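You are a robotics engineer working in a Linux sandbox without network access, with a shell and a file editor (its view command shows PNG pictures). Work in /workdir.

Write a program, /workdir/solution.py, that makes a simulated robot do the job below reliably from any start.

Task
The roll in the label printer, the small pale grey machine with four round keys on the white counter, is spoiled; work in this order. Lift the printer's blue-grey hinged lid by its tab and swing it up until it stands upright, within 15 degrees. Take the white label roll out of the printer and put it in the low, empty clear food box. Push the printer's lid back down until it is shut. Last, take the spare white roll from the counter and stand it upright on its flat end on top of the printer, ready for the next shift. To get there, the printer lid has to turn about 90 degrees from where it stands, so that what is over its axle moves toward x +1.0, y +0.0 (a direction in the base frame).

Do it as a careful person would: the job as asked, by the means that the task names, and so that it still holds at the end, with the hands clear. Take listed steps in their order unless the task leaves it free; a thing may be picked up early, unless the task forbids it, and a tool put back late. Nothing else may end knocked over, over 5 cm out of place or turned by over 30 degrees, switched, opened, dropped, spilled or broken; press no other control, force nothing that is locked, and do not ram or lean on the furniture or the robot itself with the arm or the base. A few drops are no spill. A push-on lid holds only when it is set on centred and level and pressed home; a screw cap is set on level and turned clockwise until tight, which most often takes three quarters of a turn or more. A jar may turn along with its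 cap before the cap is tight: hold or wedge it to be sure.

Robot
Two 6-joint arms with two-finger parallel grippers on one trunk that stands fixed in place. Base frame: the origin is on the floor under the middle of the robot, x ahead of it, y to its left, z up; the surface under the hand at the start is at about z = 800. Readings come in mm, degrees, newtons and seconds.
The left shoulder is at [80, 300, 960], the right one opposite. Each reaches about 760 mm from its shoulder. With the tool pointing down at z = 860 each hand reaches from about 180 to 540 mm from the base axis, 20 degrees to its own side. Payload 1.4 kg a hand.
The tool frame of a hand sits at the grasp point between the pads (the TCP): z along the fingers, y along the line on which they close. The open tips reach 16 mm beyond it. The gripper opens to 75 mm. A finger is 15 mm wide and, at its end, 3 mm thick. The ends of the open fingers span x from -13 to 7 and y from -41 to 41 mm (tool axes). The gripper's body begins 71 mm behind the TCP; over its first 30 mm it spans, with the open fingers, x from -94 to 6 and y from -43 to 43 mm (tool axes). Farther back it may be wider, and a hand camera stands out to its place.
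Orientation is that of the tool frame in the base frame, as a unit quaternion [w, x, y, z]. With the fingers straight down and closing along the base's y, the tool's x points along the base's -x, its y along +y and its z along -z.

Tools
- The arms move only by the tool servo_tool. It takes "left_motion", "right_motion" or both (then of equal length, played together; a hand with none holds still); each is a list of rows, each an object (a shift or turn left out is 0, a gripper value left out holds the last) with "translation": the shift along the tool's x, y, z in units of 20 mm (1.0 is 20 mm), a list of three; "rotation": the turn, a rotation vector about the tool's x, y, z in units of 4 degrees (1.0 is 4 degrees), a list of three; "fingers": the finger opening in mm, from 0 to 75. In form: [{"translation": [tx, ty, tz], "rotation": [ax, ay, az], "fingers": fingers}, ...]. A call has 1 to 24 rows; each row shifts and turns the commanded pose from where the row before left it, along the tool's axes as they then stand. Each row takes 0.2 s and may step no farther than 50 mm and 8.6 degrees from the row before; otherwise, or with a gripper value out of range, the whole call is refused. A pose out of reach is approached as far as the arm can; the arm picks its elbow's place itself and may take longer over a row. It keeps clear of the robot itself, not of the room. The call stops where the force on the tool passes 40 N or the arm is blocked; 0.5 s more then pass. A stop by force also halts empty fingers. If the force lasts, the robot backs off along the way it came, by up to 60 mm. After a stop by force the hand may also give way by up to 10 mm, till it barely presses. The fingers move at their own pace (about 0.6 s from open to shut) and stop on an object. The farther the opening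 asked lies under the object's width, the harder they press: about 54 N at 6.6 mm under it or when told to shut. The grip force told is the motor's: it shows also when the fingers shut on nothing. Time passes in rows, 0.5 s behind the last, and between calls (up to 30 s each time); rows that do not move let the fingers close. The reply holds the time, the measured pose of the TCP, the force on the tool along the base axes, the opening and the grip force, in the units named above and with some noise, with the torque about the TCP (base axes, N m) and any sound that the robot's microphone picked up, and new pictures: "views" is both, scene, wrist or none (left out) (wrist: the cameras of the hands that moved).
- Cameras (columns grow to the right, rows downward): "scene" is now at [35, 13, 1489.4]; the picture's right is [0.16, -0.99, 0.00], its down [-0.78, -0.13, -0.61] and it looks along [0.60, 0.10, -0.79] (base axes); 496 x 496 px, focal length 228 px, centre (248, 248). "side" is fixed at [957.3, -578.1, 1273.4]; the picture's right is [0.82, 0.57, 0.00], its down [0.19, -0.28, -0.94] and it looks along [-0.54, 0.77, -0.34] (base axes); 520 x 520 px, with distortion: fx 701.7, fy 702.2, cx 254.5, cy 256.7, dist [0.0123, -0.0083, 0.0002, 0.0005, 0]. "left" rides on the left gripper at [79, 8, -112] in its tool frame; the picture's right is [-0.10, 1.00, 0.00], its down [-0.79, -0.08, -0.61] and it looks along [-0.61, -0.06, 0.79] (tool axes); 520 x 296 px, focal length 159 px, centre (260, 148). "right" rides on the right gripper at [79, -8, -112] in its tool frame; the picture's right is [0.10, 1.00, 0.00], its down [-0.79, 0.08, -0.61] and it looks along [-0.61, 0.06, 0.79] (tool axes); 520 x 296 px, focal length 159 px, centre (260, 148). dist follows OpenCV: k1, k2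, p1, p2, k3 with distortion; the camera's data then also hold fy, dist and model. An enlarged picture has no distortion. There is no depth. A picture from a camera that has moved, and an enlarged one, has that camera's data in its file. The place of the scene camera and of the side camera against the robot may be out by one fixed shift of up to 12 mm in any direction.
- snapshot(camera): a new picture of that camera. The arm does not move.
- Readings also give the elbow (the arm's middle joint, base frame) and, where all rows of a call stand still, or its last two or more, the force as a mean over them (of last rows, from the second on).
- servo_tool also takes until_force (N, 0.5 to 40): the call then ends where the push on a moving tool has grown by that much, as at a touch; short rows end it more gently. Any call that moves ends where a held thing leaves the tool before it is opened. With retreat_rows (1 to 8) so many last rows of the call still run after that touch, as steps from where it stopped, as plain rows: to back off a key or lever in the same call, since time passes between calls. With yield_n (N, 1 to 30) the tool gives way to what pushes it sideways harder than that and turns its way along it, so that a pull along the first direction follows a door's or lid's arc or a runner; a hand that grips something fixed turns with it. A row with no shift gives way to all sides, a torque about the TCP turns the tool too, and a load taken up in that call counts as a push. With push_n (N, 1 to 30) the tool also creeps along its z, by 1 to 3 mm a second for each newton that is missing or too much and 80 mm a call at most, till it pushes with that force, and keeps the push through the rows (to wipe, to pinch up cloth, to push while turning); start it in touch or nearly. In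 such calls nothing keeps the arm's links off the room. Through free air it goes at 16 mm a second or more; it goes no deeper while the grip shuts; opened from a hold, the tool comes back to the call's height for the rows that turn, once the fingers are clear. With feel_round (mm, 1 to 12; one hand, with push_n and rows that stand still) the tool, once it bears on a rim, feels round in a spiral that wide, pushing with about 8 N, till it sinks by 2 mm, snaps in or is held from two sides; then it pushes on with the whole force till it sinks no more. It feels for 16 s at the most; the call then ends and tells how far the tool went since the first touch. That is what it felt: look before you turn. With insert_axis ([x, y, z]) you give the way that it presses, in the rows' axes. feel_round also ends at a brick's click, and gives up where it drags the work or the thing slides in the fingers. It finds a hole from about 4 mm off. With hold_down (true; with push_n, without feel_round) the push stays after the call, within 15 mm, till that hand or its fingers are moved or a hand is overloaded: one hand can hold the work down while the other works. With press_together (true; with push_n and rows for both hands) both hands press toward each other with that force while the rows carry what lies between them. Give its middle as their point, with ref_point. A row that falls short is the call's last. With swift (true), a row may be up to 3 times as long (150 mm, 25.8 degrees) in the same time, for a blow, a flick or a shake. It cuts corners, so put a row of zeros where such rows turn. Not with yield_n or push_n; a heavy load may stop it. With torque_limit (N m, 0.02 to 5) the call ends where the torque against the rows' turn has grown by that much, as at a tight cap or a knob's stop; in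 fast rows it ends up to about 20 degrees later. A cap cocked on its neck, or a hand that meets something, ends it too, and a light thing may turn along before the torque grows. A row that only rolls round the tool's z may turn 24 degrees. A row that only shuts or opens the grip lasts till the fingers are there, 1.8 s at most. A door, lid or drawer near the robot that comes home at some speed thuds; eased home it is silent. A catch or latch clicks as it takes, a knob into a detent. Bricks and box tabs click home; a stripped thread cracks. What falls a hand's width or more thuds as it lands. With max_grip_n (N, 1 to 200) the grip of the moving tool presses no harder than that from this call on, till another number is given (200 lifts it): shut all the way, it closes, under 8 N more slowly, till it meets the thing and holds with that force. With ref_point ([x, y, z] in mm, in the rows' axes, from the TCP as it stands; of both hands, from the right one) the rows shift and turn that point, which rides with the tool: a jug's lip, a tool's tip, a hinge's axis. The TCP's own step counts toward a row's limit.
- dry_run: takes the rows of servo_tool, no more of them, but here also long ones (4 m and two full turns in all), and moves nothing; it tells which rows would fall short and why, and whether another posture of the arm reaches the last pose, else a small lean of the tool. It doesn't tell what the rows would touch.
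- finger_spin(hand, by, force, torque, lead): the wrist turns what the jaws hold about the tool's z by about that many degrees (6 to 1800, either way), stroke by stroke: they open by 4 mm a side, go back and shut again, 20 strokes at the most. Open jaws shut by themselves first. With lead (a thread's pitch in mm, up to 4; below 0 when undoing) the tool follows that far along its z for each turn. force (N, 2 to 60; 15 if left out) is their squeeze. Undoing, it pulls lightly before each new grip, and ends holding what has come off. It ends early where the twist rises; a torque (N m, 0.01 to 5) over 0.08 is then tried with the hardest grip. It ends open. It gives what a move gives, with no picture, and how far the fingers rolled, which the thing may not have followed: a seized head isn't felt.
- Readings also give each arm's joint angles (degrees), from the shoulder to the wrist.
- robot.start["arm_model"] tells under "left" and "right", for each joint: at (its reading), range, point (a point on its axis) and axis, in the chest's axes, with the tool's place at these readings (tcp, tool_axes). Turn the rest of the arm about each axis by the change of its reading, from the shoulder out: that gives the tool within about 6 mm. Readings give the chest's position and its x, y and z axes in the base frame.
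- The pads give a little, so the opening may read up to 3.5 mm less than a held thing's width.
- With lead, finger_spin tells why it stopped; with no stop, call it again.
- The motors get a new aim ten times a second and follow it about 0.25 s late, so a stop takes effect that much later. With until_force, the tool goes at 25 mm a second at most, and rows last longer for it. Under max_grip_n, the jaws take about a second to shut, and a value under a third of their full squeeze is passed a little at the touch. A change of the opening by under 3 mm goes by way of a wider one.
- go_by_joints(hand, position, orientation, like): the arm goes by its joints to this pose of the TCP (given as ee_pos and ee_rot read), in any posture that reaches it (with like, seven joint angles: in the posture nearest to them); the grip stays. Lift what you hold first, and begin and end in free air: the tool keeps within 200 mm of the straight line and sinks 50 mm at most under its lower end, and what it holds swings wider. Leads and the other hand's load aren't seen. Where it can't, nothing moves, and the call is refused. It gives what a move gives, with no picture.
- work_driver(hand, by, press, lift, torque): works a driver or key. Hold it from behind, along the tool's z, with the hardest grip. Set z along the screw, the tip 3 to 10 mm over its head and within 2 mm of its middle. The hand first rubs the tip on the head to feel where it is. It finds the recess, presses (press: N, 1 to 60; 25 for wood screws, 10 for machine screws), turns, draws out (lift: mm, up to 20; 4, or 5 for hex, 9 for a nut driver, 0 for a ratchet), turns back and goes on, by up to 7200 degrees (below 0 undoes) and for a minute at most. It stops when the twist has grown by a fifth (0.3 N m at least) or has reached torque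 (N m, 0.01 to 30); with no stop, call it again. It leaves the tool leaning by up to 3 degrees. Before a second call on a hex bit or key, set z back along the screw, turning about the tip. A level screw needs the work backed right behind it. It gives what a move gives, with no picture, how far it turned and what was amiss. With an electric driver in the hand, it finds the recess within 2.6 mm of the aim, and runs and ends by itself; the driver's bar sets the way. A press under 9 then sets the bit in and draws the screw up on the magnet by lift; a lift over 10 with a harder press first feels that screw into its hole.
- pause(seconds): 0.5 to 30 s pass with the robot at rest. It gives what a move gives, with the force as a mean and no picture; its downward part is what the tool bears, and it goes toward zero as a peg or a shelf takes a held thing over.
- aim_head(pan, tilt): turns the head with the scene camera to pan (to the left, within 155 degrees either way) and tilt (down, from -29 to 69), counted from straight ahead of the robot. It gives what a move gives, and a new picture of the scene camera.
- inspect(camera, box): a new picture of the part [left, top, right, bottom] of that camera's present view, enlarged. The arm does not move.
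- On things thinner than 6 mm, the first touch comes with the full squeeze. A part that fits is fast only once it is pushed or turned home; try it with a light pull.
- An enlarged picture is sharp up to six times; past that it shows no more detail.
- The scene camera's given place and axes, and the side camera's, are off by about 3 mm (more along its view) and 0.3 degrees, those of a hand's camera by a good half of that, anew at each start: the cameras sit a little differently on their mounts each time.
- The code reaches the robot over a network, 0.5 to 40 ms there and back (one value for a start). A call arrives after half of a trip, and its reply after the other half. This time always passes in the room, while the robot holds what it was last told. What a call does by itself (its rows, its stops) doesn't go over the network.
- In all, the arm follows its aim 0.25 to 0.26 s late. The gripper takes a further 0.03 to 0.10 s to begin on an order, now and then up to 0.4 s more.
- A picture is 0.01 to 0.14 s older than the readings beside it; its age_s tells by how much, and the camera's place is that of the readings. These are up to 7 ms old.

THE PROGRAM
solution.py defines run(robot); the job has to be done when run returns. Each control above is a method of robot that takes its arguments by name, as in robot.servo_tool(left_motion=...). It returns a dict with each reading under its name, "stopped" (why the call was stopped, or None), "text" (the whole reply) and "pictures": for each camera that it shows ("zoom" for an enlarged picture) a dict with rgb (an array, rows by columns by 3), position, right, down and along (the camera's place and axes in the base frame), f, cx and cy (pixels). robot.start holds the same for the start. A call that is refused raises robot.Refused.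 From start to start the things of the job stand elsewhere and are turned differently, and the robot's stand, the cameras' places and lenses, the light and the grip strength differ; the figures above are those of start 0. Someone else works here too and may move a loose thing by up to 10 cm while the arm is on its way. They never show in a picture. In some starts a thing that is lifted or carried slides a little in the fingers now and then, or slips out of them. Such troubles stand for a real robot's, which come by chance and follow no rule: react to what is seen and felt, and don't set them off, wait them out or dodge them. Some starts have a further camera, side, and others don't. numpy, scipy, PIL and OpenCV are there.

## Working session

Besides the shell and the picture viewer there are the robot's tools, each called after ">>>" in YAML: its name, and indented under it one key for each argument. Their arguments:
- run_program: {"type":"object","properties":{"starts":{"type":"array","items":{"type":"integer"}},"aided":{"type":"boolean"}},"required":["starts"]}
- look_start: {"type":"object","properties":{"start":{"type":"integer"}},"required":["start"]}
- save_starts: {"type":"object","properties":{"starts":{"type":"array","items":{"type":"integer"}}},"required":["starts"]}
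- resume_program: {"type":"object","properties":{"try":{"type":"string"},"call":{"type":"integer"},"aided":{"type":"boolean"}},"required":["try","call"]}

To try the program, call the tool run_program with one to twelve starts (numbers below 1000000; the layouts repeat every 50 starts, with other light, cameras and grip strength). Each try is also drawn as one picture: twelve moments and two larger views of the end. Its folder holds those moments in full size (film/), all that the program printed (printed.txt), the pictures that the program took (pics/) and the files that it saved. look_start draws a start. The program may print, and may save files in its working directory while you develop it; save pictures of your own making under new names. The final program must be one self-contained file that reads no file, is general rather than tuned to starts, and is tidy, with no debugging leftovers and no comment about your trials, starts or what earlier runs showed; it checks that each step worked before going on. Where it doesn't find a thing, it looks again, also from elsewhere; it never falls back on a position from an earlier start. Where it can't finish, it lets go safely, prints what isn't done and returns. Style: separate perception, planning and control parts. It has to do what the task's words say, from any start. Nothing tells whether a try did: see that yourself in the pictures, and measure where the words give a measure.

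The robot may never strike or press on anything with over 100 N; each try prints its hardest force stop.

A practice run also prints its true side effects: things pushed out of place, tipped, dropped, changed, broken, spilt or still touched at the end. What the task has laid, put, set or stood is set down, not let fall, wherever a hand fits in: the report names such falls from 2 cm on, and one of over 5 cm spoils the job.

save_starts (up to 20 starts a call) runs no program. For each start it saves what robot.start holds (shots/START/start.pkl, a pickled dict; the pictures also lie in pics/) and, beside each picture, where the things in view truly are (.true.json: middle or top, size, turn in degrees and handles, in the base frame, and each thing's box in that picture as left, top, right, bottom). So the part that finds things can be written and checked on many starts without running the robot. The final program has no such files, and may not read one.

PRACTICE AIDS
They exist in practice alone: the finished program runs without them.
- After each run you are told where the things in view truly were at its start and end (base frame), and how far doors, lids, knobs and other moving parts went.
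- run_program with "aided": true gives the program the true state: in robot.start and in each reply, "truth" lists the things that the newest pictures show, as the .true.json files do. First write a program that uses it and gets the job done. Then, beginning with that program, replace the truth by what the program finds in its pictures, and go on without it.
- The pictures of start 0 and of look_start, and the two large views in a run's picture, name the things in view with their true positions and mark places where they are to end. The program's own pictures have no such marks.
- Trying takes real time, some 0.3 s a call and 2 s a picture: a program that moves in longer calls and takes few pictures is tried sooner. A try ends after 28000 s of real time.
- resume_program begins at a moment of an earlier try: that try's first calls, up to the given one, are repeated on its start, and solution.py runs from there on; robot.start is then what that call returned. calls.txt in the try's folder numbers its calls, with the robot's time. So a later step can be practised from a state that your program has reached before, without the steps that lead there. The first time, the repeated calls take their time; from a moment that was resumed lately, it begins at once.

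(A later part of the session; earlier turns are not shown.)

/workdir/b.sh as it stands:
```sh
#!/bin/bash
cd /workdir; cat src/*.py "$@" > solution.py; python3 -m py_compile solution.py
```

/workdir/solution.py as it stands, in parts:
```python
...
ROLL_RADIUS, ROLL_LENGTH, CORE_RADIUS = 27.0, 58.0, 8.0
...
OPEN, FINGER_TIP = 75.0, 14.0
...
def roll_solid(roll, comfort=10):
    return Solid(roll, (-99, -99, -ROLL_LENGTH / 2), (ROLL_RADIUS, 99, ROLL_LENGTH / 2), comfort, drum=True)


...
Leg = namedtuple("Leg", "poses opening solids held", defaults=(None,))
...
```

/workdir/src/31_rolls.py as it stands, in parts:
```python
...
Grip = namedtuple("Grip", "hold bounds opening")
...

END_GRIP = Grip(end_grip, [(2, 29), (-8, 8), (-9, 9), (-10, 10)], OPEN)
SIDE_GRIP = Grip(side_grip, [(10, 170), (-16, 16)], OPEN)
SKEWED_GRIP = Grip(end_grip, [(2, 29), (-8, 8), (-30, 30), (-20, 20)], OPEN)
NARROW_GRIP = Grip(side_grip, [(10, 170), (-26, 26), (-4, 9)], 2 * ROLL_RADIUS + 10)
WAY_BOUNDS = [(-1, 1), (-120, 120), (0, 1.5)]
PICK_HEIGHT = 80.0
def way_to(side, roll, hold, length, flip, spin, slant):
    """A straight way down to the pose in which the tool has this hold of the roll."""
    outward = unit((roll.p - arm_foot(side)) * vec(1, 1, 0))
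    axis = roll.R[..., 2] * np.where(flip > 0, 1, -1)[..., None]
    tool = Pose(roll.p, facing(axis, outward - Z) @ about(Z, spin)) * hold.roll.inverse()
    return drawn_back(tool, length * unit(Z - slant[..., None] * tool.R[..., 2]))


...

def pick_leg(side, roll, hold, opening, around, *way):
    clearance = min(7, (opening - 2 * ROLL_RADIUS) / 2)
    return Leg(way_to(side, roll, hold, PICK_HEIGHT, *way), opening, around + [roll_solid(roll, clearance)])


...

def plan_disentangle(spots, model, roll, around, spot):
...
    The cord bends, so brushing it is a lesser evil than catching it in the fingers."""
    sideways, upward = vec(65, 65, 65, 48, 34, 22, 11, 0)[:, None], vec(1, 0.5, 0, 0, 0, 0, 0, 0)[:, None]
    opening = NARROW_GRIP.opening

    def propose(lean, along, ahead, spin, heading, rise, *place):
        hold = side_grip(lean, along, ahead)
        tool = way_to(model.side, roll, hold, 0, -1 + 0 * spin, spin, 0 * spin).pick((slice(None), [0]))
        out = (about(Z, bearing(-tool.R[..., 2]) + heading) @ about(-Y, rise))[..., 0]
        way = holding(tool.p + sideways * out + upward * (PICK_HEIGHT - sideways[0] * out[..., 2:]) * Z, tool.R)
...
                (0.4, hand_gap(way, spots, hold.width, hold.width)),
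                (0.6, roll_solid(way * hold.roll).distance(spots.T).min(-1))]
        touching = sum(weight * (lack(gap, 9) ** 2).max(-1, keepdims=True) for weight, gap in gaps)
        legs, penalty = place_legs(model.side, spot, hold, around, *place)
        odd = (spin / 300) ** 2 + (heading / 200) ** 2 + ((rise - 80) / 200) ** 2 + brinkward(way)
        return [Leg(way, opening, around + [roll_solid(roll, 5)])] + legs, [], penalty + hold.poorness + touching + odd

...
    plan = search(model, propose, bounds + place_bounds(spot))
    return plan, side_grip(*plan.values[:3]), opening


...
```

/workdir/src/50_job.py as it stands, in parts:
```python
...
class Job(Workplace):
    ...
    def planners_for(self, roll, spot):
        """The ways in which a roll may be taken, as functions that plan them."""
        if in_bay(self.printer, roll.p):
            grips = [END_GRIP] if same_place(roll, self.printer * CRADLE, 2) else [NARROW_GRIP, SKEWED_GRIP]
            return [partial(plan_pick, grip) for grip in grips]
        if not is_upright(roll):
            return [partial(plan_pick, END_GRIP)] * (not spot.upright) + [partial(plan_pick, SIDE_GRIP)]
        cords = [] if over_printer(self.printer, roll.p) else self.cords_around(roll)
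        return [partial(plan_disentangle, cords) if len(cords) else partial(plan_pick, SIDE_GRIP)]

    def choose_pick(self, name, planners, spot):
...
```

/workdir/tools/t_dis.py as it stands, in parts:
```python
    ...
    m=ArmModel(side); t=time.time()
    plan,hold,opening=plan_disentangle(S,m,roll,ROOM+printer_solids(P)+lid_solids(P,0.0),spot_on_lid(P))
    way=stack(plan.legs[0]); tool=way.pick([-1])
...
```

>>> run_program:
  starts: [1149,1099,349,2049,2099,2149,2199,2249]
  aided: true

```text
start 1149: the program ran to its end; ended at 189 s after 86 calls; force stops 0; side effects: none; picture: runs/036_start1149/film.png
truly, at the start (base frame, mm): printer lid middle [492.0, -6.0, 889.0], turned to -0.0 degrees (shut 0.0, open 105.0); sample box middle [578.0, 365.0, 830.0], turned 105.0 degrees; label roll middle [423.0, -134.0, 829.0], turned 23.0 degrees; label printer middle [475.0, 56.0, 842.0], turned -165.0 degrees; label printer cord middle [423.0, -126.0, 842.0]; sweets price key middle [441.0, 109.0, 887.0], slid to -0.0 (shut 0.0, open 2.0); rusk price key middle [477.0, 118.0, 887.0], slid to -0.0 (shut 0.0, open 2.0); ink pad middle [600.0, -280.0, 808.0], turned -90.0 degrees; print key middle [405.0, 99.0, 887.0], slid to -0.0 (shut 0.0, open 2.0); biscuit price key middle [514.0, 128.0, 887.0], slid to -0.0 (shut 0.0, open 2.0); label printer plug middle [475.0, -94.0, 821.0], turned -91.0 degrees; rubber stamp middle [600.0, -140.0, 839.0], turned -90.0 degrees; left counter drawer middle [520.0, 210.0, 645.0], slid to 0.0 (shut 0.0, open 380.0); shop scale tare button middle [696.0, 310.0, 864.0], slid to -0.0 (shut 0.0, open 2.0); old price card middle [697.0, -290.0, 800.0], turned -90.0 degrees; right counter drawer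 middle [520.0, -470.0, 645.0], slid to 0.0 (shut 0.0, open 380.0)
truly, at the end (base frame, mm): printer lid middle [492.0, -6.0, 889.0], turned to -0.0 degrees (shut 0.0, open 105.0); sample box middle [578.0, 365.0, 830.0], turned 105.0 degrees; label roll middle [455.0, -16.0, 919.0], turned 44.0 degrees; label printer middle [475.0, 56.0, 842.0], turned -165.0 degrees; microfibre cloth middle [521.0, -631.0, 803.0], its own corners [[355.0, -461.0, 803.0], [353.0, -785.0, 804.0], [676.0, -793.0, 803.0], [678.0, -470.0, 805.0]], 100% lying open; label printer cord middle [429.0, -130.0, 830.0]; scan key middle [515.0, 710.0, 829.0], slid to -0.0 (shut 0.0, open 2.0); print key middle [405.0, 99.0, 887.0], slid to -0.0 (shut 0.0, open 2.0); sweets price key middle [441.0, 109.0, 887.0], slid to -0.0 (shut 0.0, open 2.0); ink pad middle [600.0, -280.0, 808.0], turned -90.0 degrees; price checker middle [530.0, 710.0, 814.0], turned -90.0 degrees; rusk price key middle [477.0, 118.0, 887.0], slid to -0.0 (shut 0.0, open 2.0); biscuit price key middle [514.0, 128.0, 887.0], slid to -0.0 (shut 0.0, open 2.0)
truly, parts that move: printer lid turns from 0 (shut) to 105 (open) degrees: -0 at the start, -0 to -0 on the way, -0 at the end; sweets price key slides from 0 (shut) to 2 (open) mm: -0 at the start, -0 to -0 on the way, -0 at the end; rusk price key slides from 0 (shut) to 2 (open) mm: -0 at the start, -0 to -0 on the way, -0 at the end; print key slides from 0 (shut) to 2 (open) mm: -0 at the start, -0 to -0 on the way, -0 at the end; biscuit price key slides from 0 (shut) to 2 (open) mm: -0 at the start, -0 to -0 on the way, -0 at the end; left counter drawer slides from 0 (shut) to 380 (open) mm: 0 at the start, 0 to 0 on the way, 0 at the end; shop scale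 tare button slides from 0 (shut) to 2 (open) mm: -0 at the start, -0 to -0 on the way, -0 at the end; right counter drawer slides from 0 (shut) to 380 (open) mm: 0 at the start, 0 to 0 on the way, 0 at the end
Done.

start 1099: the program ran to its end; ended at 189 s after 88 calls; force stops 0; side effects: none; picture: runs/036_start1099/film.png
truly, at the start (base frame, mm): printer lid middle [492.0, -6.0, 889.0], turned to -0.0 degrees (shut 0.0, open 105.0); sample box middle [578.0, 365.0, 830.0], turned 105.0 degrees; label roll middle [423.0, -134.0, 829.0], turned 23.0 degrees; label printer middle [475.0, 56.0, 842.0], turned -165.0 degrees; label printer cord middle [423.0, -126.0, 842.0]; sweets price key middle [441.0, 109.0, 887.0], slid to -0.0 (shut 0.0, open 2.0); rusk price key middle [477.0, 118.0, 887.0], slid to -0.0 (shut 0.0, open 2.0); print key middle [405.0, 99.0, 887.0], slid to -0.0 (shut 0.0, open 2.0); ink pad middle [600.0, -280.0, 808.0], turned -90.0 degrees; biscuit price key middle [514.0, 128.0, 887.0], slid to -0.0 (shut 0.0, open 2.0); label printer plug middle [475.0, -94.0, 821.0], turned -91.0 degrees; rubber stamp middle [600.0, -140.0, 839.0], turned -90.0 degrees; left counter drawer middle [520.0, 210.0, 645.0], slid to 0.0 (shut 0.0, open 380.0); shop scale tare button middle [696.0, 310.0, 864.0], slid to -0.0 (shut 0.0, open 2.0); old price card middle [697.0, -290.0, 800.0], turned -90.0 degrees; right counter drawer middle [520.0, -470.0, 645.0], slid to 0.0 (shut 0.0, open 380.0)
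truly, at the end (base frame, mm): printer lid middle [492.0, -6.0, 889.0], turned to -0.0 degrees (shut 0.0, open 105.0); sample box middle [578.0, 365.0, 830.0], turned 105.0 degrees; label roll middle [467.0, -12.0, 919.0], turned 50.0 degrees; label printer middle [475.0, 56.0, 842.0], turned -165.0 degrees; microfibre cloth middle [521.0, -631.0, 803.0], its own corners [[355.0, -461.0, 803.0], [353.0, -785.0, 804.0], [676.0, -793.0, 803.0], [678.0, -470.0, 805.0]], 100% lying open; label printer cord middle [432.0, -128.0, 831.0]; print key middle [405.0, 99.0, 887.0], slid to -0.0 (shut 0.0, open 2.0); sweets price key middle [441.0, 109.0, 887.0], slid to -0.0 (shut 0.0, open 2.0); ink pad middle [600.0, -280.0, 808.0], turned -90.0 degrees; rusk price key middle [477.0, 118.0, 887.0], slid to -0.0 (shut 0.0, open 2.0); price checker middle [530.0, 710.0, 814.0], turned -90.0 degrees; biscuit price key middle [514.0, 128.0, 887.0], slid to -0.0 (shut 0.0, open 2.0)
truly, parts that move: printer lid turns from 0 (shut) to 105 (open) degrees: -0 at the start, -0 to -0 on the way, -0 at the end; sweets price key slides from 0 (shut) to 2 (open) mm: -0 at the start, -0 to -0 on the way, -0 at the end; rusk price key slides from 0 (shut) to 2 (open) mm: -0 at the start, -0 to -0 on the way, -0 at the end; print key slides from 0 (shut) to 2 (open) mm: -0 at the start, -0 to -0 on the way, -0 at the end; biscuit price key slides from 0 (shut) to 2 (open) mm: -0 at the start, -0 to -0 on the way, -0 at the end; left counter drawer slides from 0 (shut) to 380 (open) mm: 0 at the start, 0 to 0 on the way, 0 at the end; shop scale tare button slides from 0 (shut) to 2 (open) mm: -0 at the start, -0 to -0 on the way, -0 at the end; right counter drawer slides from 0 (shut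) to 380 (open) mm: 0 at the start, 0 to 0 on the way, 0 at the end
Done.

start 349: the program ran to its end; ended at 196 s after 94 calls; force stops 0; side effects: none; picture: runs/036_start349/film.png
truly, at the start (base frame, mm): printer lid middle [492.0, -6.0, 889.0], turned to -0.0 degrees (shut 0.0, open 105.0); sample box middle [578.0, 365.0, 830.0], turned 105.0 degrees; label roll middle [423.0, -134.0, 829.0], turned 23.0 degrees; label printer middle [475.0, 56.0, 842.0], turned -165.0 degrees; label printer cord middle [423.0, -126.0, 842.0]; sweets price key middle [441.0, 109.0, 887.0], slid to -0.0 (shut 0.0, open 2.0); rusk price key middle [477.0, 118.0, 887.0], slid to -0.0 (shut 0.0, open 2.0); ink pad middle [600.0, -280.0, 808.0], turned -90.0 degrees; print key middle [405.0, 99.0, 887.0], slid to -0.0 (shut 0.0, open 2.0); biscuit price key middle [514.0, 128.0, 887.0], slid to -0.0 (shut 0.0, open 2.0); label printer plug middle [475.0, -94.0, 821.0], turned -91.0 degrees; rubber stamp middle [600.0, -140.0, 839.0], turned -90.0 degrees; left counter drawer middle [520.0, 210.0, 645.0], slid to 0.0 (shut 0.0, open 380.0); shop scale tare button middle [696.0, 310.0, 864.0], slid to -0.0 (shut 0.0, open 2.0); old price card middle [697.0, -290.0, 800.0], turned -90.0 degrees; right counter drawer middle [520.0, -470.0, 645.0], slid to 0.0 (shut 0.0, open 380.0)
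truly, at the end (base frame, mm): printer lid middle [492.0, -6.0, 889.0], turned to -0.0 degrees (shut 0.0, open 105.0); sample box middle [578.0, 365.0, 830.0], turned 105.0 degrees; label roll middle [462.0, -15.0, 919.0], turned 43.0 degrees; label printer middle [475.0, 56.0, 842.0], turned -165.0 degrees; microfibre cloth middle [521.0, -631.0, 803.0], its own corners [[355.0, -461.0, 803.0], [353.0, -785.0, 804.0], [676.0, -793.0, 803.0], [678.0, -470.0, 805.0]], 100% lying open; print key middle [405.0, 99.0, 887.0], slid to -0.0 (shut 0.0, open 2.0); label printer cord middle [431.0, -129.0, 831.0]; scan key middle [515.0, 710.0, 829.0], slid to -0.0 (shut 0.0, open 2.0); sweets price key middle [441.0, 109.0, 887.0], slid to -0.0 (shut 0.0, open 2.0); ink pad middle [600.0, -280.0, 808.0], turned -90.0 degrees; rusk price key middle [477.0, 118.0, 887.0], slid to -0.0 (shut 0.0, open 2.0); price checker middle [530.0, 710.0, 814.0], turned -90.0 degrees; biscuit price key middle [514.0, 128.0, 887.0], slid to -0.0 (shut 0.0, open 2.0)
truly, parts that move: printer lid turns from 0 (shut) to 105 (open) degrees: -0 at the start, -0 to -0 on the way, -0 at the end; sweets price key slides from 0 (shut) to 2 (open) mm: -0 at the start, -0 to -0 on the way, -0 at the end; rusk price key slides from 0 (shut) to 2 (open) mm: -0 at the start, -0 to -0 on the way, -0 at the end; print key slides from 0 (shut) to 2 (open) mm: -0 at the start, -0 to -0 on the way, -0 at the end; biscuit price key slides from 0 (shut) to 2 (open) mm: -0 at the start, -0 to -0 on the way, -0 at the end; left counter drawer slides from 0 (shut) to 380 (open) mm: 0 at the start, 0 to 0 on the way, 0 at the end; shop scale tare button slides from 0 (shut) to 2 (open) mm: -0 at the start, -0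 to -0 on the way, -0 at the end; right counter drawer slides from 0 (shut) to 380 (open) mm: 0 at the start, 0 to 0 on the way, 0 at the end
Done.

start 2049: the program ran to its end; ended at 197 s after 92 calls; force stops 0; side effects: none; picture: runs/036_start2049/film.png
truly, at the start (base frame, mm): printer lid middle [492.0, -6.0, 889.0], turned to -0.0 degrees (shut 0.0, open 105.0); sample box middle [578.0, 365.0, 830.0], turned 105.0 degrees; label roll middle [423.0, -134.0, 829.0], turned 23.0 degrees; label printer middle [475.0, 56.0, 842.0], turned -165.0 degrees; label printer cord middle [423.0, -126.0, 842.0]; sweets price key middle [441.0, 109.0, 887.0], slid to -0.0 (shut 0.0, open 2.0); rusk price key middle [477.0, 118.0, 887.0], slid to -0.0 (shut 0.0, open 2.0); print key middle [405.0, 99.0, 887.0], slid to -0.0 (shut 0.0, open 2.0); ink pad middle [600.0, -280.0, 808.0], turned -90.0 degrees; biscuit price key middle [514.0, 128.0, 887.0], slid to -0.0 (shut 0.0, open 2.0); label printer plug middle [475.0, -94.0, 821.0], turned -91.0 degrees; rubber stamp middle [600.0, -140.0, 839.0], turned -90.0 degrees; left counter drawer middle [520.0, 210.0, 645.0], slid to 0.0 (shut 0.0, open 380.0); shop scale tare button middle [696.0, 310.0, 864.0], slid to -0.0 (shut 0.0, open 2.0); old price card middle [697.0, -290.0, 800.0], turned -90.0 degrees; right counter drawer middle [520.0, -470.0, 645.0], slid to 0.0 (shut 0.0, open 380.0)
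truly, at the end (base frame, mm): printer lid middle [492.0, -6.0, 889.0], turned to -0.0 degrees (shut 0.0, open 105.0); sample box middle [578.0, 365.0, 830.0], turned 105.0 degrees; label roll middle [467.0, -13.0, 919.0], turned 40.0 degrees; label printer middle [475.0, 56.0, 842.0], turned -165.0 degrees; microfibre cloth middle [521.0, -631.0, 803.0], its own corners [[355.0, -461.0, 803.0], [353.0, -785.0, 804.0], [676.0, -793.0, 803.0], [678.0, -470.0, 805.0]], 100% lying open; print key middle [405.0, 99.0, 887.0], slid to -0.0 (shut 0.0, open 2.0); sweets price key middle [441.0, 109.0, 887.0], slid to -0.0 (shut 0.0, open 2.0); label printer cord middle [430.0, -130.0, 831.0]; rusk price key middle [477.0, 118.0, 887.0], slid to -0.0 (shut 0.0, open 2.0); scan key middle [515.0, 710.0, 829.0], slid to -0.0 (shut 0.0, open 2.0); ink pad middle [600.0, -280.0, 808.0], turned -90.0 degrees; biscuit price key middle [514.0, 128.0, 887.0], slid to -0.0 (shut 0.0, open 2.0); price checker middle [530.0, 710.0, 814.0], turned -90.0 degrees
truly, parts that move: printer lid turns from 0 (shut) to 105 (open) degrees: -0 at the start, -0 to -0 on the way, -0 at the end; sweets price key slides from 0 (shut) to 2 (open) mm: -0 at the start, -0 to -0 on the way, -0 at the end; rusk price key slides from 0 (shut) to 2 (open) mm: -0 at the start, -0 to -0 on the way, -0 at the end; print key slides from 0 (shut) to 2 (open) mm: -0 at the start, -0 to -0 on the way, -0 at the end; biscuit price key slides from 0 (shut) to 2 (open) mm: -0 at the start, -0 to -0 on the way, -0 at the end; left counter drawer slides from 0 (shut) to 380 (open) mm: 0 at the start, 0 to 0 on the way, 0 at the end; shop scale tare button slides from 0 (shut) to 2 (open) mm: -0 at the start, -0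 to -0 on the way, -0 at the end; right counter drawer slides from 0 (shut) to 380 (open) mm: 0 at the start, 0 to 0 on the way, 0 at the end
Done.

start 2099: the program ran to its end; ended at 193 s after 88 calls; force stops 0; side effects: none; picture: runs/036_start2099/film.png
truly, at the start (base frame, mm): printer lid middle [492.0, -6.0, 889.0], turned to -0.0 degrees (shut 0.0, open 105.0); sample box middle [578.0, 365.0, 830.0], turned 105.0 degrees; label roll middle [423.0, -134.0, 829.0], turned 23.0 degrees; label printer middle [475.0, 56.0, 842.0], turned -165.0 degrees; label printer cord middle [423.0, -126.0, 842.0]; sweets price key middle [441.0, 109.0, 887.0], slid to -0.0 (shut 0.0, open 2.0); rusk price key middle [477.0, 118.0, 887.0], slid to -0.0 (shut 0.0, open 2.0); print key middle [405.0, 99.0, 887.0], slid to -0.0 (shut 0.0, open 2.0); ink pad middle [600.0, -280.0, 808.0], turned -90.0 degrees; biscuit price key middle [514.0, 128.0, 887.0], slid to -0.0 (shut 0.0, open 2.0); label printer plug middle [475.0, -94.0, 821.0], turned -91.0 degrees; rubber stamp middle [600.0, -140.0, 839.0], turned -90.0 degrees; left counter drawer middle [520.0, 210.0, 645.0], slid to 0.0 (shut 0.0, open 380.0); shop scale tare button middle [696.0, 310.0, 864.0], slid to -0.0 (shut 0.0, open 2.0); old price card middle [697.0, -290.0, 800.0], turned -90.0 degrees; right counter drawer middle [520.0, -470.0, 645.0], slid to 0.0 (shut 0.0, open 380.0)
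truly, at the end (base frame, mm): printer lid middle [492.0, -6.0, 889.0], turned to -0.0 degrees (shut 0.0, open 105.0); sample box middle [578.0, 365.0, 830.0], turned 105.0 degrees; label roll middle [479.0, -10.0, 919.0], turned 39.0 degrees; label printer middle [475.0, 56.0, 842.0], turned -165.0 degrees; microfibre cloth middle [521.0, -631.0, 803.0], its own corners [[355.0, -461.0, 803.0], [353.0, -785.0, 804.0], [676.0, -793.0, 803.0], [678.0, -470.0, 805.0]], 100% lying open; print key middle [405.0, 99.0, 887.0], slid to -0.0 (shut 0.0, open 2.0); label printer cord middle [430.0, -130.0, 831.0]; sweets price key middle [441.0, 109.0, 887.0], slid to -0.0 (shut 0.0, open 2.0); scan key middle [515.0, 710.0, 829.0], slid to -0.0 (shut 0.0, open 2.0); rusk price key middle [477.0, 118.0, 887.0], slid to -0.0 (shut 0.0, open 2.0); ink pad middle [600.0, -280.0, 808.0], turned -90.0 degrees; price checker middle [530.0, 710.0, 814.0], turned -90.0 degrees; biscuit price key middle [514.0, 128.0, 887.0], slid to -0.0 (shut 0.0, open 2.0)
truly, parts that move: printer lid turns from 0 (shut) to 105 (open) degrees: -0 at the start, -0 to -0 on the way, -0 at the end; sweets price key slides from 0 (shut) to 2 (open) mm: -0 at the start, -0 to -0 on the way, -0 at the end; rusk price key slides from 0 (shut) to 2 (open) mm: -0 at the start, -0 to -0 on the way, -0 at the end; print key slides from 0 (shut) to 2 (open) mm: -0 at the start, -0 to -0 on the way, -0 at the end; biscuit price key slides from 0 (shut) to 2 (open) mm: -0 at the start, -0 to -0 on the way, -0 at the end; left counter drawer slides from 0 (shut) to 380 (open) mm: 0 at the start, 0 to 0 on the way, 0 at the end; shop scale tare button slides from 0 (shut) to 2 (open) mm: -0 at the start, -0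 to -0 on the way, -0 at the end; right counter drawer slides from 0 (shut) to 380 (open) mm: 0 at the start, 0 to 0 on the way, 0 at the end
Done.

start 2149: the program ran to its end; ended at 194 s after 90 calls; force stops 0; side effects: none; picture: runs/036_start2149/film.png
truly, at the start (base frame, mm): printer lid middle [492.0, -6.0, 889.0], turned to -0.0 degrees (shut 0.0, open 105.0); sample box middle [578.0, 365.0, 830.0], turned 105.0 degrees; label roll middle [423.0, -134.0, 829.0], turned 23.0 degrees; label printer middle [475.0, 56.0, 842.0], turned -165.0 degrees; label printer cord middle [423.0, -126.0, 842.0]; sweets price key middle [441.0, 109.0, 887.0], slid to -0.0 (shut 0.0, open 2.0); rusk price key middle [477.0, 118.0, 887.0], slid to -0.0 (shut 0.0, open 2.0); print key middle [405.0, 99.0, 887.0], slid to -0.0 (shut 0.0, open 2.0); ink pad middle [600.0, -280.0, 808.0], turned -90.0 degrees; biscuit price key middle [514.0, 128.0, 887.0], slid to -0.0 (shut 0.0, open 2.0); label printer plug middle [475.0, -94.0, 821.0], turned -91.0 degrees; rubber stamp middle [600.0, -140.0, 839.0], turned -90.0 degrees; left counter drawer middle [520.0, 210.0, 645.0], slid to 0.0 (shut 0.0, open 380.0); shop scale tare button middle [696.0, 310.0, 864.0], slid to -0.0 (shut 0.0, open 2.0); old price card middle [697.0, -290.0, 800.0], turned -90.0 degrees; right counter drawer middle [520.0, -470.0, 645.0], slid to 0.0 (shut 0.0, open 380.0)
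truly, at the end (base frame, mm): printer lid middle [492.0, -6.0, 889.0], turned to -0.0 degrees (shut 0.0, open 105.0); sample box middle [578.0, 365.0, 830.0], turned 105.0 degrees; label roll middle [472.0, -10.0, 919.0], turned 34.0 degrees; label printer middle [475.0, 56.0, 842.0], turned -165.0 degrees; microfibre cloth middle [521.0, -631.0, 803.0], its own corners [[355.0, -461.0, 803.0], [353.0, -785.0, 804.0], [676.0, -793.0, 803.0], [678.0, -470.0, 805.0]], 100% lying open; print key middle [405.0, 99.0, 887.0], slid to -0.0 (shut 0.0, open 2.0); label printer cord middle [429.0, -130.0, 831.0]; sweets price key middle [441.0, 109.0, 887.0], slid to -0.0 (shut 0.0, open 2.0); scan key middle [515.0, 710.0, 829.0], slid to -0.0 (shut 0.0, open 2.0); rusk price key middle [477.0, 118.0, 887.0], slid to -0.0 (shut 0.0, open 2.0); ink pad middle [600.0, -280.0, 808.0], turned -90.0 degrees; price checker middle [530.0, 710.0, 814.0], turned -90.0 degrees; biscuit price key middle [514.0, 128.0, 887.0], slid to -0.0 (shut 0.0, open 2.0)
truly, parts that move: printer lid turns from 0 (shut) to 105 (open) degrees: -0 at the start, -0 to -0 on the way, -0 at the end; sweets price key slides from 0 (shut) to 2 (open) mm: -0 at the start, -0 to -0 on the way, -0 at the end; rusk price key slides from 0 (shut) to 2 (open) mm: -0 at the start, -0 to -0 on the way, -0 at the end; print key slides from 0 (shut) to 2 (open) mm: -0 at the start, -0 to -0 on the way, -0 at the end; biscuit price key slides from 0 (shut) to 2 (open) mm: -0 at the start, -0 to -0 on the way, -0 at the end; left counter drawer slides from 0 (shut) to 380 (open) mm: 0 at the start, 0 to 0 on the way, 0 at the end; shop scale tare button slides from 0 (shut) to 2 (open) mm: -0 at the start, -0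 to -0 on the way, -0 at the end; right counter drawer slides from 0 (shut) to 380 (open) mm: 0 at the start, 0 to 0 on the way, 0 at the end
Done.

start 2199: the program ran to its end; ended at 194 s after 92 calls; force stops 0; side effects: none; picture: runs/036_start2199/film.png
truly, at the start (base frame, mm): printer lid middle [492.0, -6.0, 889.0], turned to -0.0 degrees (shut 0.0, open 105.0); sample box middle [578.0, 365.0, 830.0], turned 105.0 degrees; label roll middle [423.0, -134.0, 829.0], turned 23.0 degrees; label printer middle [475.0, 56.0, 842.0], turned -165.0 degrees; label printer cord middle [423.0, -126.0, 842.0]; sweets price key middle [441.0, 109.0, 887.0], slid to -0.0 (shut 0.0, open 2.0); rusk price key middle [477.0, 118.0, 887.0], slid to -0.0 (shut 0.0, open 2.0); print key middle [405.0, 99.0, 887.0], slid to -0.0 (shut 0.0, open 2.0); ink pad middle [600.0, -280.0, 808.0], turned -90.0 degrees; biscuit price key middle [514.0, 128.0, 887.0], slid to -0.0 (shut 0.0, open 2.0); label printer plug middle [475.0, -94.0, 821.0], turned -91.0 degrees; rubber stamp middle [600.0, -140.0, 839.0], turned -90.0 degrees; left counter drawer middle [520.0, 210.0, 645.0], slid to 0.0 (shut 0.0, open 380.0); shop scale tare button middle [696.0, 310.0, 864.0], slid to -0.0 (shut 0.0, open 2.0); old price card middle [697.0, -290.0, 800.0], turned -90.0 degrees; right counter drawer middle [520.0, -470.0, 645.0], slid to 0.0 (shut 0.0, open 380.0)
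truly, at the end (base frame, mm): printer lid middle [492.0, -6.0, 889.0], turned to -0.0 degrees (shut 0.0, open 105.0); sample box middle [578.0, 365.0, 830.0], turned 105.0 degrees; label roll middle [465.0, -13.0, 919.0], turned 42.0 degrees; label printer middle [475.0, 56.0, 842.0], turned -165.0 degrees; microfibre cloth middle [521.0, -631.0, 803.0], its own corners [[355.0, -461.0, 803.0], [353.0, -785.0, 804.0], [676.0, -793.0, 803.0], [678.0, -470.0, 805.0]], 100% lying open; label printer cord middle [430.0, -130.0, 831.0]; print key middle [405.0, 99.0, 887.0], slid to -0.0 (shut 0.0, open 2.0); scan key middle [515.0, 710.0, 829.0], slid to -0.0 (shut 0.0, open 2.0); sweets price key middle [441.0, 109.0, 887.0], slid to -0.0 (shut 0.0, open 2.0); rusk price key middle [477.0, 118.0, 887.0], slid to -0.0 (shut 0.0, open 2.0); ink pad middle [600.0, -280.0, 808.0], turned -90.0 degrees; price checker middle [530.0, 710.0, 814.0], turned -90.0 degrees; biscuit price key middle [514.0, 128.0, 887.0], slid to -0.0 (shut 0.0, open 2.0)
truly, parts that move: printer lid turns from 0 (shut) to 105 (open) degrees: -0 at the start, -0 to -0 on the way, -0 at the end; sweets price key slides from 0 (shut) to 2 (open) mm: -0 at the start, -0 to -0 on the way, -0 at the end; rusk price key slides from 0 (shut) to 2 (open) mm: -0 at the start, -0 to -0 on the way, -0 at the end; print key slides from 0 (shut) to 2 (open) mm: -0 at the start, -0 to -0 on the way, -0 at the end; biscuit price key slides from 0 (shut) to 2 (open) mm: -0 at the start, -0 to -0 on the way, -0 at the end; left counter drawer slides from 0 (shut) to 380 (open) mm: 0 at the start, 0 to 0 on the way, 0 at the end; shop scale tare button slides from 0 (shut) to 2 (open) mm: -0 at the start, -0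 to -0 on the way, -0 at the end; right counter drawer slides from 0 (shut) to 380 (open) mm: 0 at the start, 0 to 0 on the way, 0 at the end
Done.

start 2249: the program ran to its end; ended at 197 s after 91 calls; force stops 0; side effects: none; picture: runs/036_start2249/film.png
truly, at the start (base frame, mm): printer lid middle [492.0, -6.0, 889.0], turned to -0.0 degrees (shut 0.0, open 105.0); sample box middle [578.0, 365.0, 830.0], turned 105.0 degrees; label roll middle [423.0, -134.0, 829.0], turned 23.0 degrees; label printer middle [475.0, 56.0, 842.0], turned -165.0 degrees; label printer cord middle [423.0, -126.0, 842.0]; sweets price key middle [441.0, 109.0, 887.0], slid to -0.0 (shut 0.0, open 2.0); rusk price key middle [477.0, 118.0, 887.0], slid to -0.0 (shut 0.0, open 2.0); ink pad middle [600.0, -280.0, 808.0], turned -90.0 degrees; print key middle [405.0, 99.0, 887.0], slid to -0.0 (shut 0.0, open 2.0); biscuit price key middle [514.0, 128.0, 887.0], slid to -0.0 (shut 0.0, open 2.0); label printer plug middle [475.0, -94.0, 821.0], turned -91.0 degrees; rubber stamp middle [600.0, -140.0, 839.0], turned -90.0 degrees; left counter drawer middle [520.0, 210.0, 645.0], slid to 0.0 (shut 0.0, open 380.0); shop scale tare button middle [696.0, 310.0, 864.0], slid to -0.0 (shut 0.0, open 2.0); old price card middle [697.0, -290.0, 800.0], turned -90.0 degrees; right counter drawer middle [520.0, -470.0, 645.0], slid to 0.0 (shut 0.0, open 380.0)
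truly, at the end (base frame, mm): printer lid middle [492.0, -6.0, 889.0], turned to -0.0 degrees (shut 0.0, open 105.0); sample box middle [578.0, 365.0, 830.0], turned 105.0 degrees; label roll middle [472.0, -13.0, 919.0], turned 34.0 degrees; label printer middle [475.0, 56.0, 842.0], turned -165.0 degrees; microfibre cloth middle [521.0, -631.0, 803.0], its own corners [[355.0, -461.0, 803.0], [353.0, -785.0, 804.0], [676.0, -793.0, 803.0], [678.0, -470.0, 805.0]], 100% lying open; print key middle [405.0, 99.0, 887.0], slid to -0.0 (shut 0.0, open 2.0); label printer cord middle [430.0, -128.0, 832.0]; sweets price key middle [441.0, 109.0, 887.0], slid to -0.0 (shut 0.0, open 2.0); scan key middle [515.0, 710.0, 829.0], slid to -0.0 (shut 0.0, open 2.0); ink pad middle [600.0, -280.0, 808.0], turned -90.0 degrees; rusk price key middle [477.0, 118.0, 887.0], slid to -0.0 (shut 0.0, open 2.0); price checker middle [530.0, 710.0, 814.0], turned -90.0 degrees; biscuit price key middle [514.0, 128.0, 887.0], slid to -0.0 (shut 0.0, open 2.0)
truly, parts that move: printer lid turns from 0 (shut) to 105 (open) degrees: -0 at the start, -0 to -0 on the way, -0 at the end; sweets price key slides from 0 (shut) to 2 (open) mm: -0 at the start, -0 to -0 on the way, -0 at the end; rusk price key slides from 0 (shut) to 2 (open) mm: -0 at the start, -0 to -0 on the way, -0 at the end; print key slides from 0 (shut) to 2 (open) mm: -0 at the start, -0 to -0 on the way, -0 at the end; biscuit price key slides from 0 (shut) to 2 (open) mm: -0 at the start, -0 to -0 on the way, -0 at the end; left counter drawer slides from 0 (shut) to 380 (open) mm: 0 at the start, 0 to 0 on the way, 0 at the end; shop scale tare button slides from 0 (shut) to 2 (open) mm: -0 at the start, -0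 to -0 on the way, -0 at the end; right counter drawer slides from 0 (shut) to 380 (open) mm: 0 at the start, 0 to 0 on the way, 0 at the end
Done.
```

```bash
cd /workdir && python3 - <<'EOF'
p='src/31_rolls.py'; s=open(p).read()
s=s.replace('''    opening = NARROW_GRIP.opening
''','')
s=s.replace("def plan_disentangle(spots, model, roll, around, spot):","def plan_disentangle(spots, opening, model, roll, around, spot):")
s=s.replace('''NARROW_GRIP = Grip(side_grip, [(10, 170), (-26, 26), (-4, 9)], 2 * ROLL_RADIUS + 10)''','''NARROW_GRIP = Grip(side_grip, [(10, 170), (-26, 26), (-4, 9)], NARROW)''')
s=s.replace('''END_GRIP = Grip(end_grip''','''NARROW = 2 * ROLL_RADIUS + 10               # an opening that just passes the roll
END_GRIP = Grip(end_grip''',1)
s=s.replace('''def pick_leg(side, roll, hold, opening, around, *way):
    clearance = min(7, (opening - 2 * ROLL_RADIUS) / 2)
    return Leg(way_to(side, roll, hold, PICK_HEIGHT, *way), opening, around + [roll_solid(roll, clearance)])
''','''def leg_around(roll, way, opening, around):
    """A way on which the open fingers pass the roll."""
    return Leg(way, opening, around + [roll_solid(roll, min(7, (opening - 2 * ROLL_RADIUS) / 2))])


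def pick_leg(side, roll, hold, opening, around, *way):
    return leg_around(roll, way_to(side, roll, hold, PICK_HEIGHT, *way), opening, around)
''')
s=s.replace('''        return [Leg(way, opening, around + [roll_solid(roll, 5)])] + legs, [], penalty + hold.poorness + touching + odd
''','''        return [leg_around(roll, way, opening, around)] + legs, [], penalty + hold.poorness + touching + odd
''')
open(p,'w').write(s)
p='src/50_job.py'; s=open(p).read()
s=s.replace('''        return [partial(plan_disentangle, cords) if len(cords) else partial(plan_pick, SIDE_GRIP)]
''','''        if len(cords):
            return [partial(plan_disentangle, cords, opening) for opening in (OPEN, NARROW)]
        return [partial(plan_pick, SIDE_GRIP)]
''')
open(p,'w').write(s)
EOF
./b.sh && diff dev/solution_032.py solution.py; awk 'length>120' solution.py | wc -l
sed -i 's/plan_disentangle(S,m,roll/plan_disentangle(S,float(os.environ["OP"]),m,roll/' tools/t_dis.py
(OP=75 python3 tools/t_dis.py right view/a.png 035_1149 030_1099 028_1049 025_349 019_99 > /tmp/r.txt & OP=64 python3 tools/t_dis.py left view/b.png 035_1149 030_1099 028_1049 025_349 019_99 > /tmp/l.txt; wait); grep -hv '^ ' /tmp/r.txt /tmp/l.txt
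```

```text
1237a1238
> NARROW = 2 * ROLL_RADIUS + 10               # an opening that just passes the roll
1241c1242
< NARROW_GRIP = Grip(side_grip, [(10, 170), (-26, 26), (-4, 9)], 2 * ROLL_RADIUS + 10)
---
> NARROW_GRIP = Grip(side_grip, [(10, 170), (-26, 26), (-4, 9)], NARROW)
1257a1259,1263
> def leg_around(roll, way, opening, around):
>     """A way on which the open fingers pass the roll."""
>     return Leg(way, opening, around + [roll_solid(roll, min(7, (opening - 2 * ROLL_RADIUS) / 2))])
> 
> 
1259,1260c1265
<     clearance = min(7, (opening - 2 * ROLL_RADIUS) / 2)
<     return Leg(way_to(side, roll, hold, PICK_HEIGHT, *way), opening, around + [roll_solid(roll, clearance)])
---
>     return leg_around(roll, way_to(side, roll, hold, PICK_HEIGHT, *way), opening, around)
1303,1304c1308,1309
< def plan_disentangle(spots, model, roll, around, spot):
<     """As plan_pick, for a standing roll with a cord around it. The way leads sideways first, then up.
---
> def plan_disentangle(spots, opening, model, roll, around, spot):
>     """As plan_pick, for a standing roll with a cord around it. The way out leads backward first, then up.
1313c1318
<         gaps = [(1.0, hand_gap(tool, spots, -OPEN, OPEN)), (0.4, hand_gap(way, spots, OPEN, OPEN)),
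---
>         gaps = [(1.0, hand_gap(tool, spots, -opening, opening)), (0.4, hand_gap(way, spots, opening, opening)),
1319c1324
<         return [Leg(way, OPEN, around + [roll_solid(roll, 7)])] + legs, [], penalty + hold.poorness + touching + odd
---
>         return [leg_around(roll, way, opening, around)] + legs, [], penalty + hold.poorness + touching + odd
1321c1326
<     bounds = [(2, 70), (-16, 24), (-6, 6), (-150, 150), (-180, 180), (8, 90)]
---
>     bounds = [(2, 70), (-16, 24), (-6, 6), (-150, 150), (-80, 80), (8, 90)]
1323c1328
<     return plan, side_grip(*plan.values[:3]), OPEN
---
>     return plan, side_grip(*plan.values[:3]), opening
2054c2059,2061
<         return [partial(plan_disentangle, cords) if len(cords) else partial(plan_pick, SIDE_GRIP)]
---
>         if len(cords):
>             return [partial(plan_disentangle, cords, opening) for opening in (OPEN, NARROW)]
>         return [partial(plan_pick, SIDE_GRIP)]
0
035_1149 right 597 0.3 7.72 [ 25.2  24.   -2.8  23.1  16.4  10.    5.6 -27.9 -87.3  -0.1  -3.4   1.4] 21.2
030_1099 right 546 0.22 7.55 [ 29.9  24.   -6.   22.9  12.3   8.    0.4  -8.5 -60.5  -0.3   9.3   1.2] 22.1
028_1049 right 572 0.41 6.83 [ 24.2  24.   -2.8  22.9   4.8   8.2  -1.5 -27.1 -61.4  -0.5  -7.9   1.2] 21.9
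025_349 right 594 0.3 7.17 [ 25.9  23.9  -3.5  24.1   7.3   8.   -6.2 -35.9 -89.   -0.8 -28.3   0.5] 23.7
019_99 right 496 0.63 7.36 [27.9 24.  -4.3 15.4 17.3 11.3 -0.2 -5.1 33.2 -0.7 -6.7  1.5] 18.2
035_1149 left 597 0.62 9.17 [ 31.2  24.   -5.3 -49.8   2.3   8.1  -6.  -37.9  42.9  -1.   39.9   0.7] 20.5
030_1099 left 546 0.55 8.77 [ 33.1  24.   -6.  -52.7   0.4   8.7  -2.1 -19.   71.6  -0.9 -14.    1.3] 22.4
028_1049 left 572 0.52 8.37 [ 32.2  24.   -5.7 -50.    1.4   8.5  -3.3  14.2  90.   -0.8 -18.    1.1] 22.3
025_349 left 594 0.63 8.31 [ 31.9  24.   -5.8 -50.7   1.1   8.7  -2.3 -15.8  72.   -0.6  14.8   0.6] 22.9
019_99 left 496 0.61 9.27 [ 33.4  23.8  -5.8 -53.5  -2.4   8.   -5.8  -8.9  82.2  -0.6 -33.8   0.8] 19.2
```

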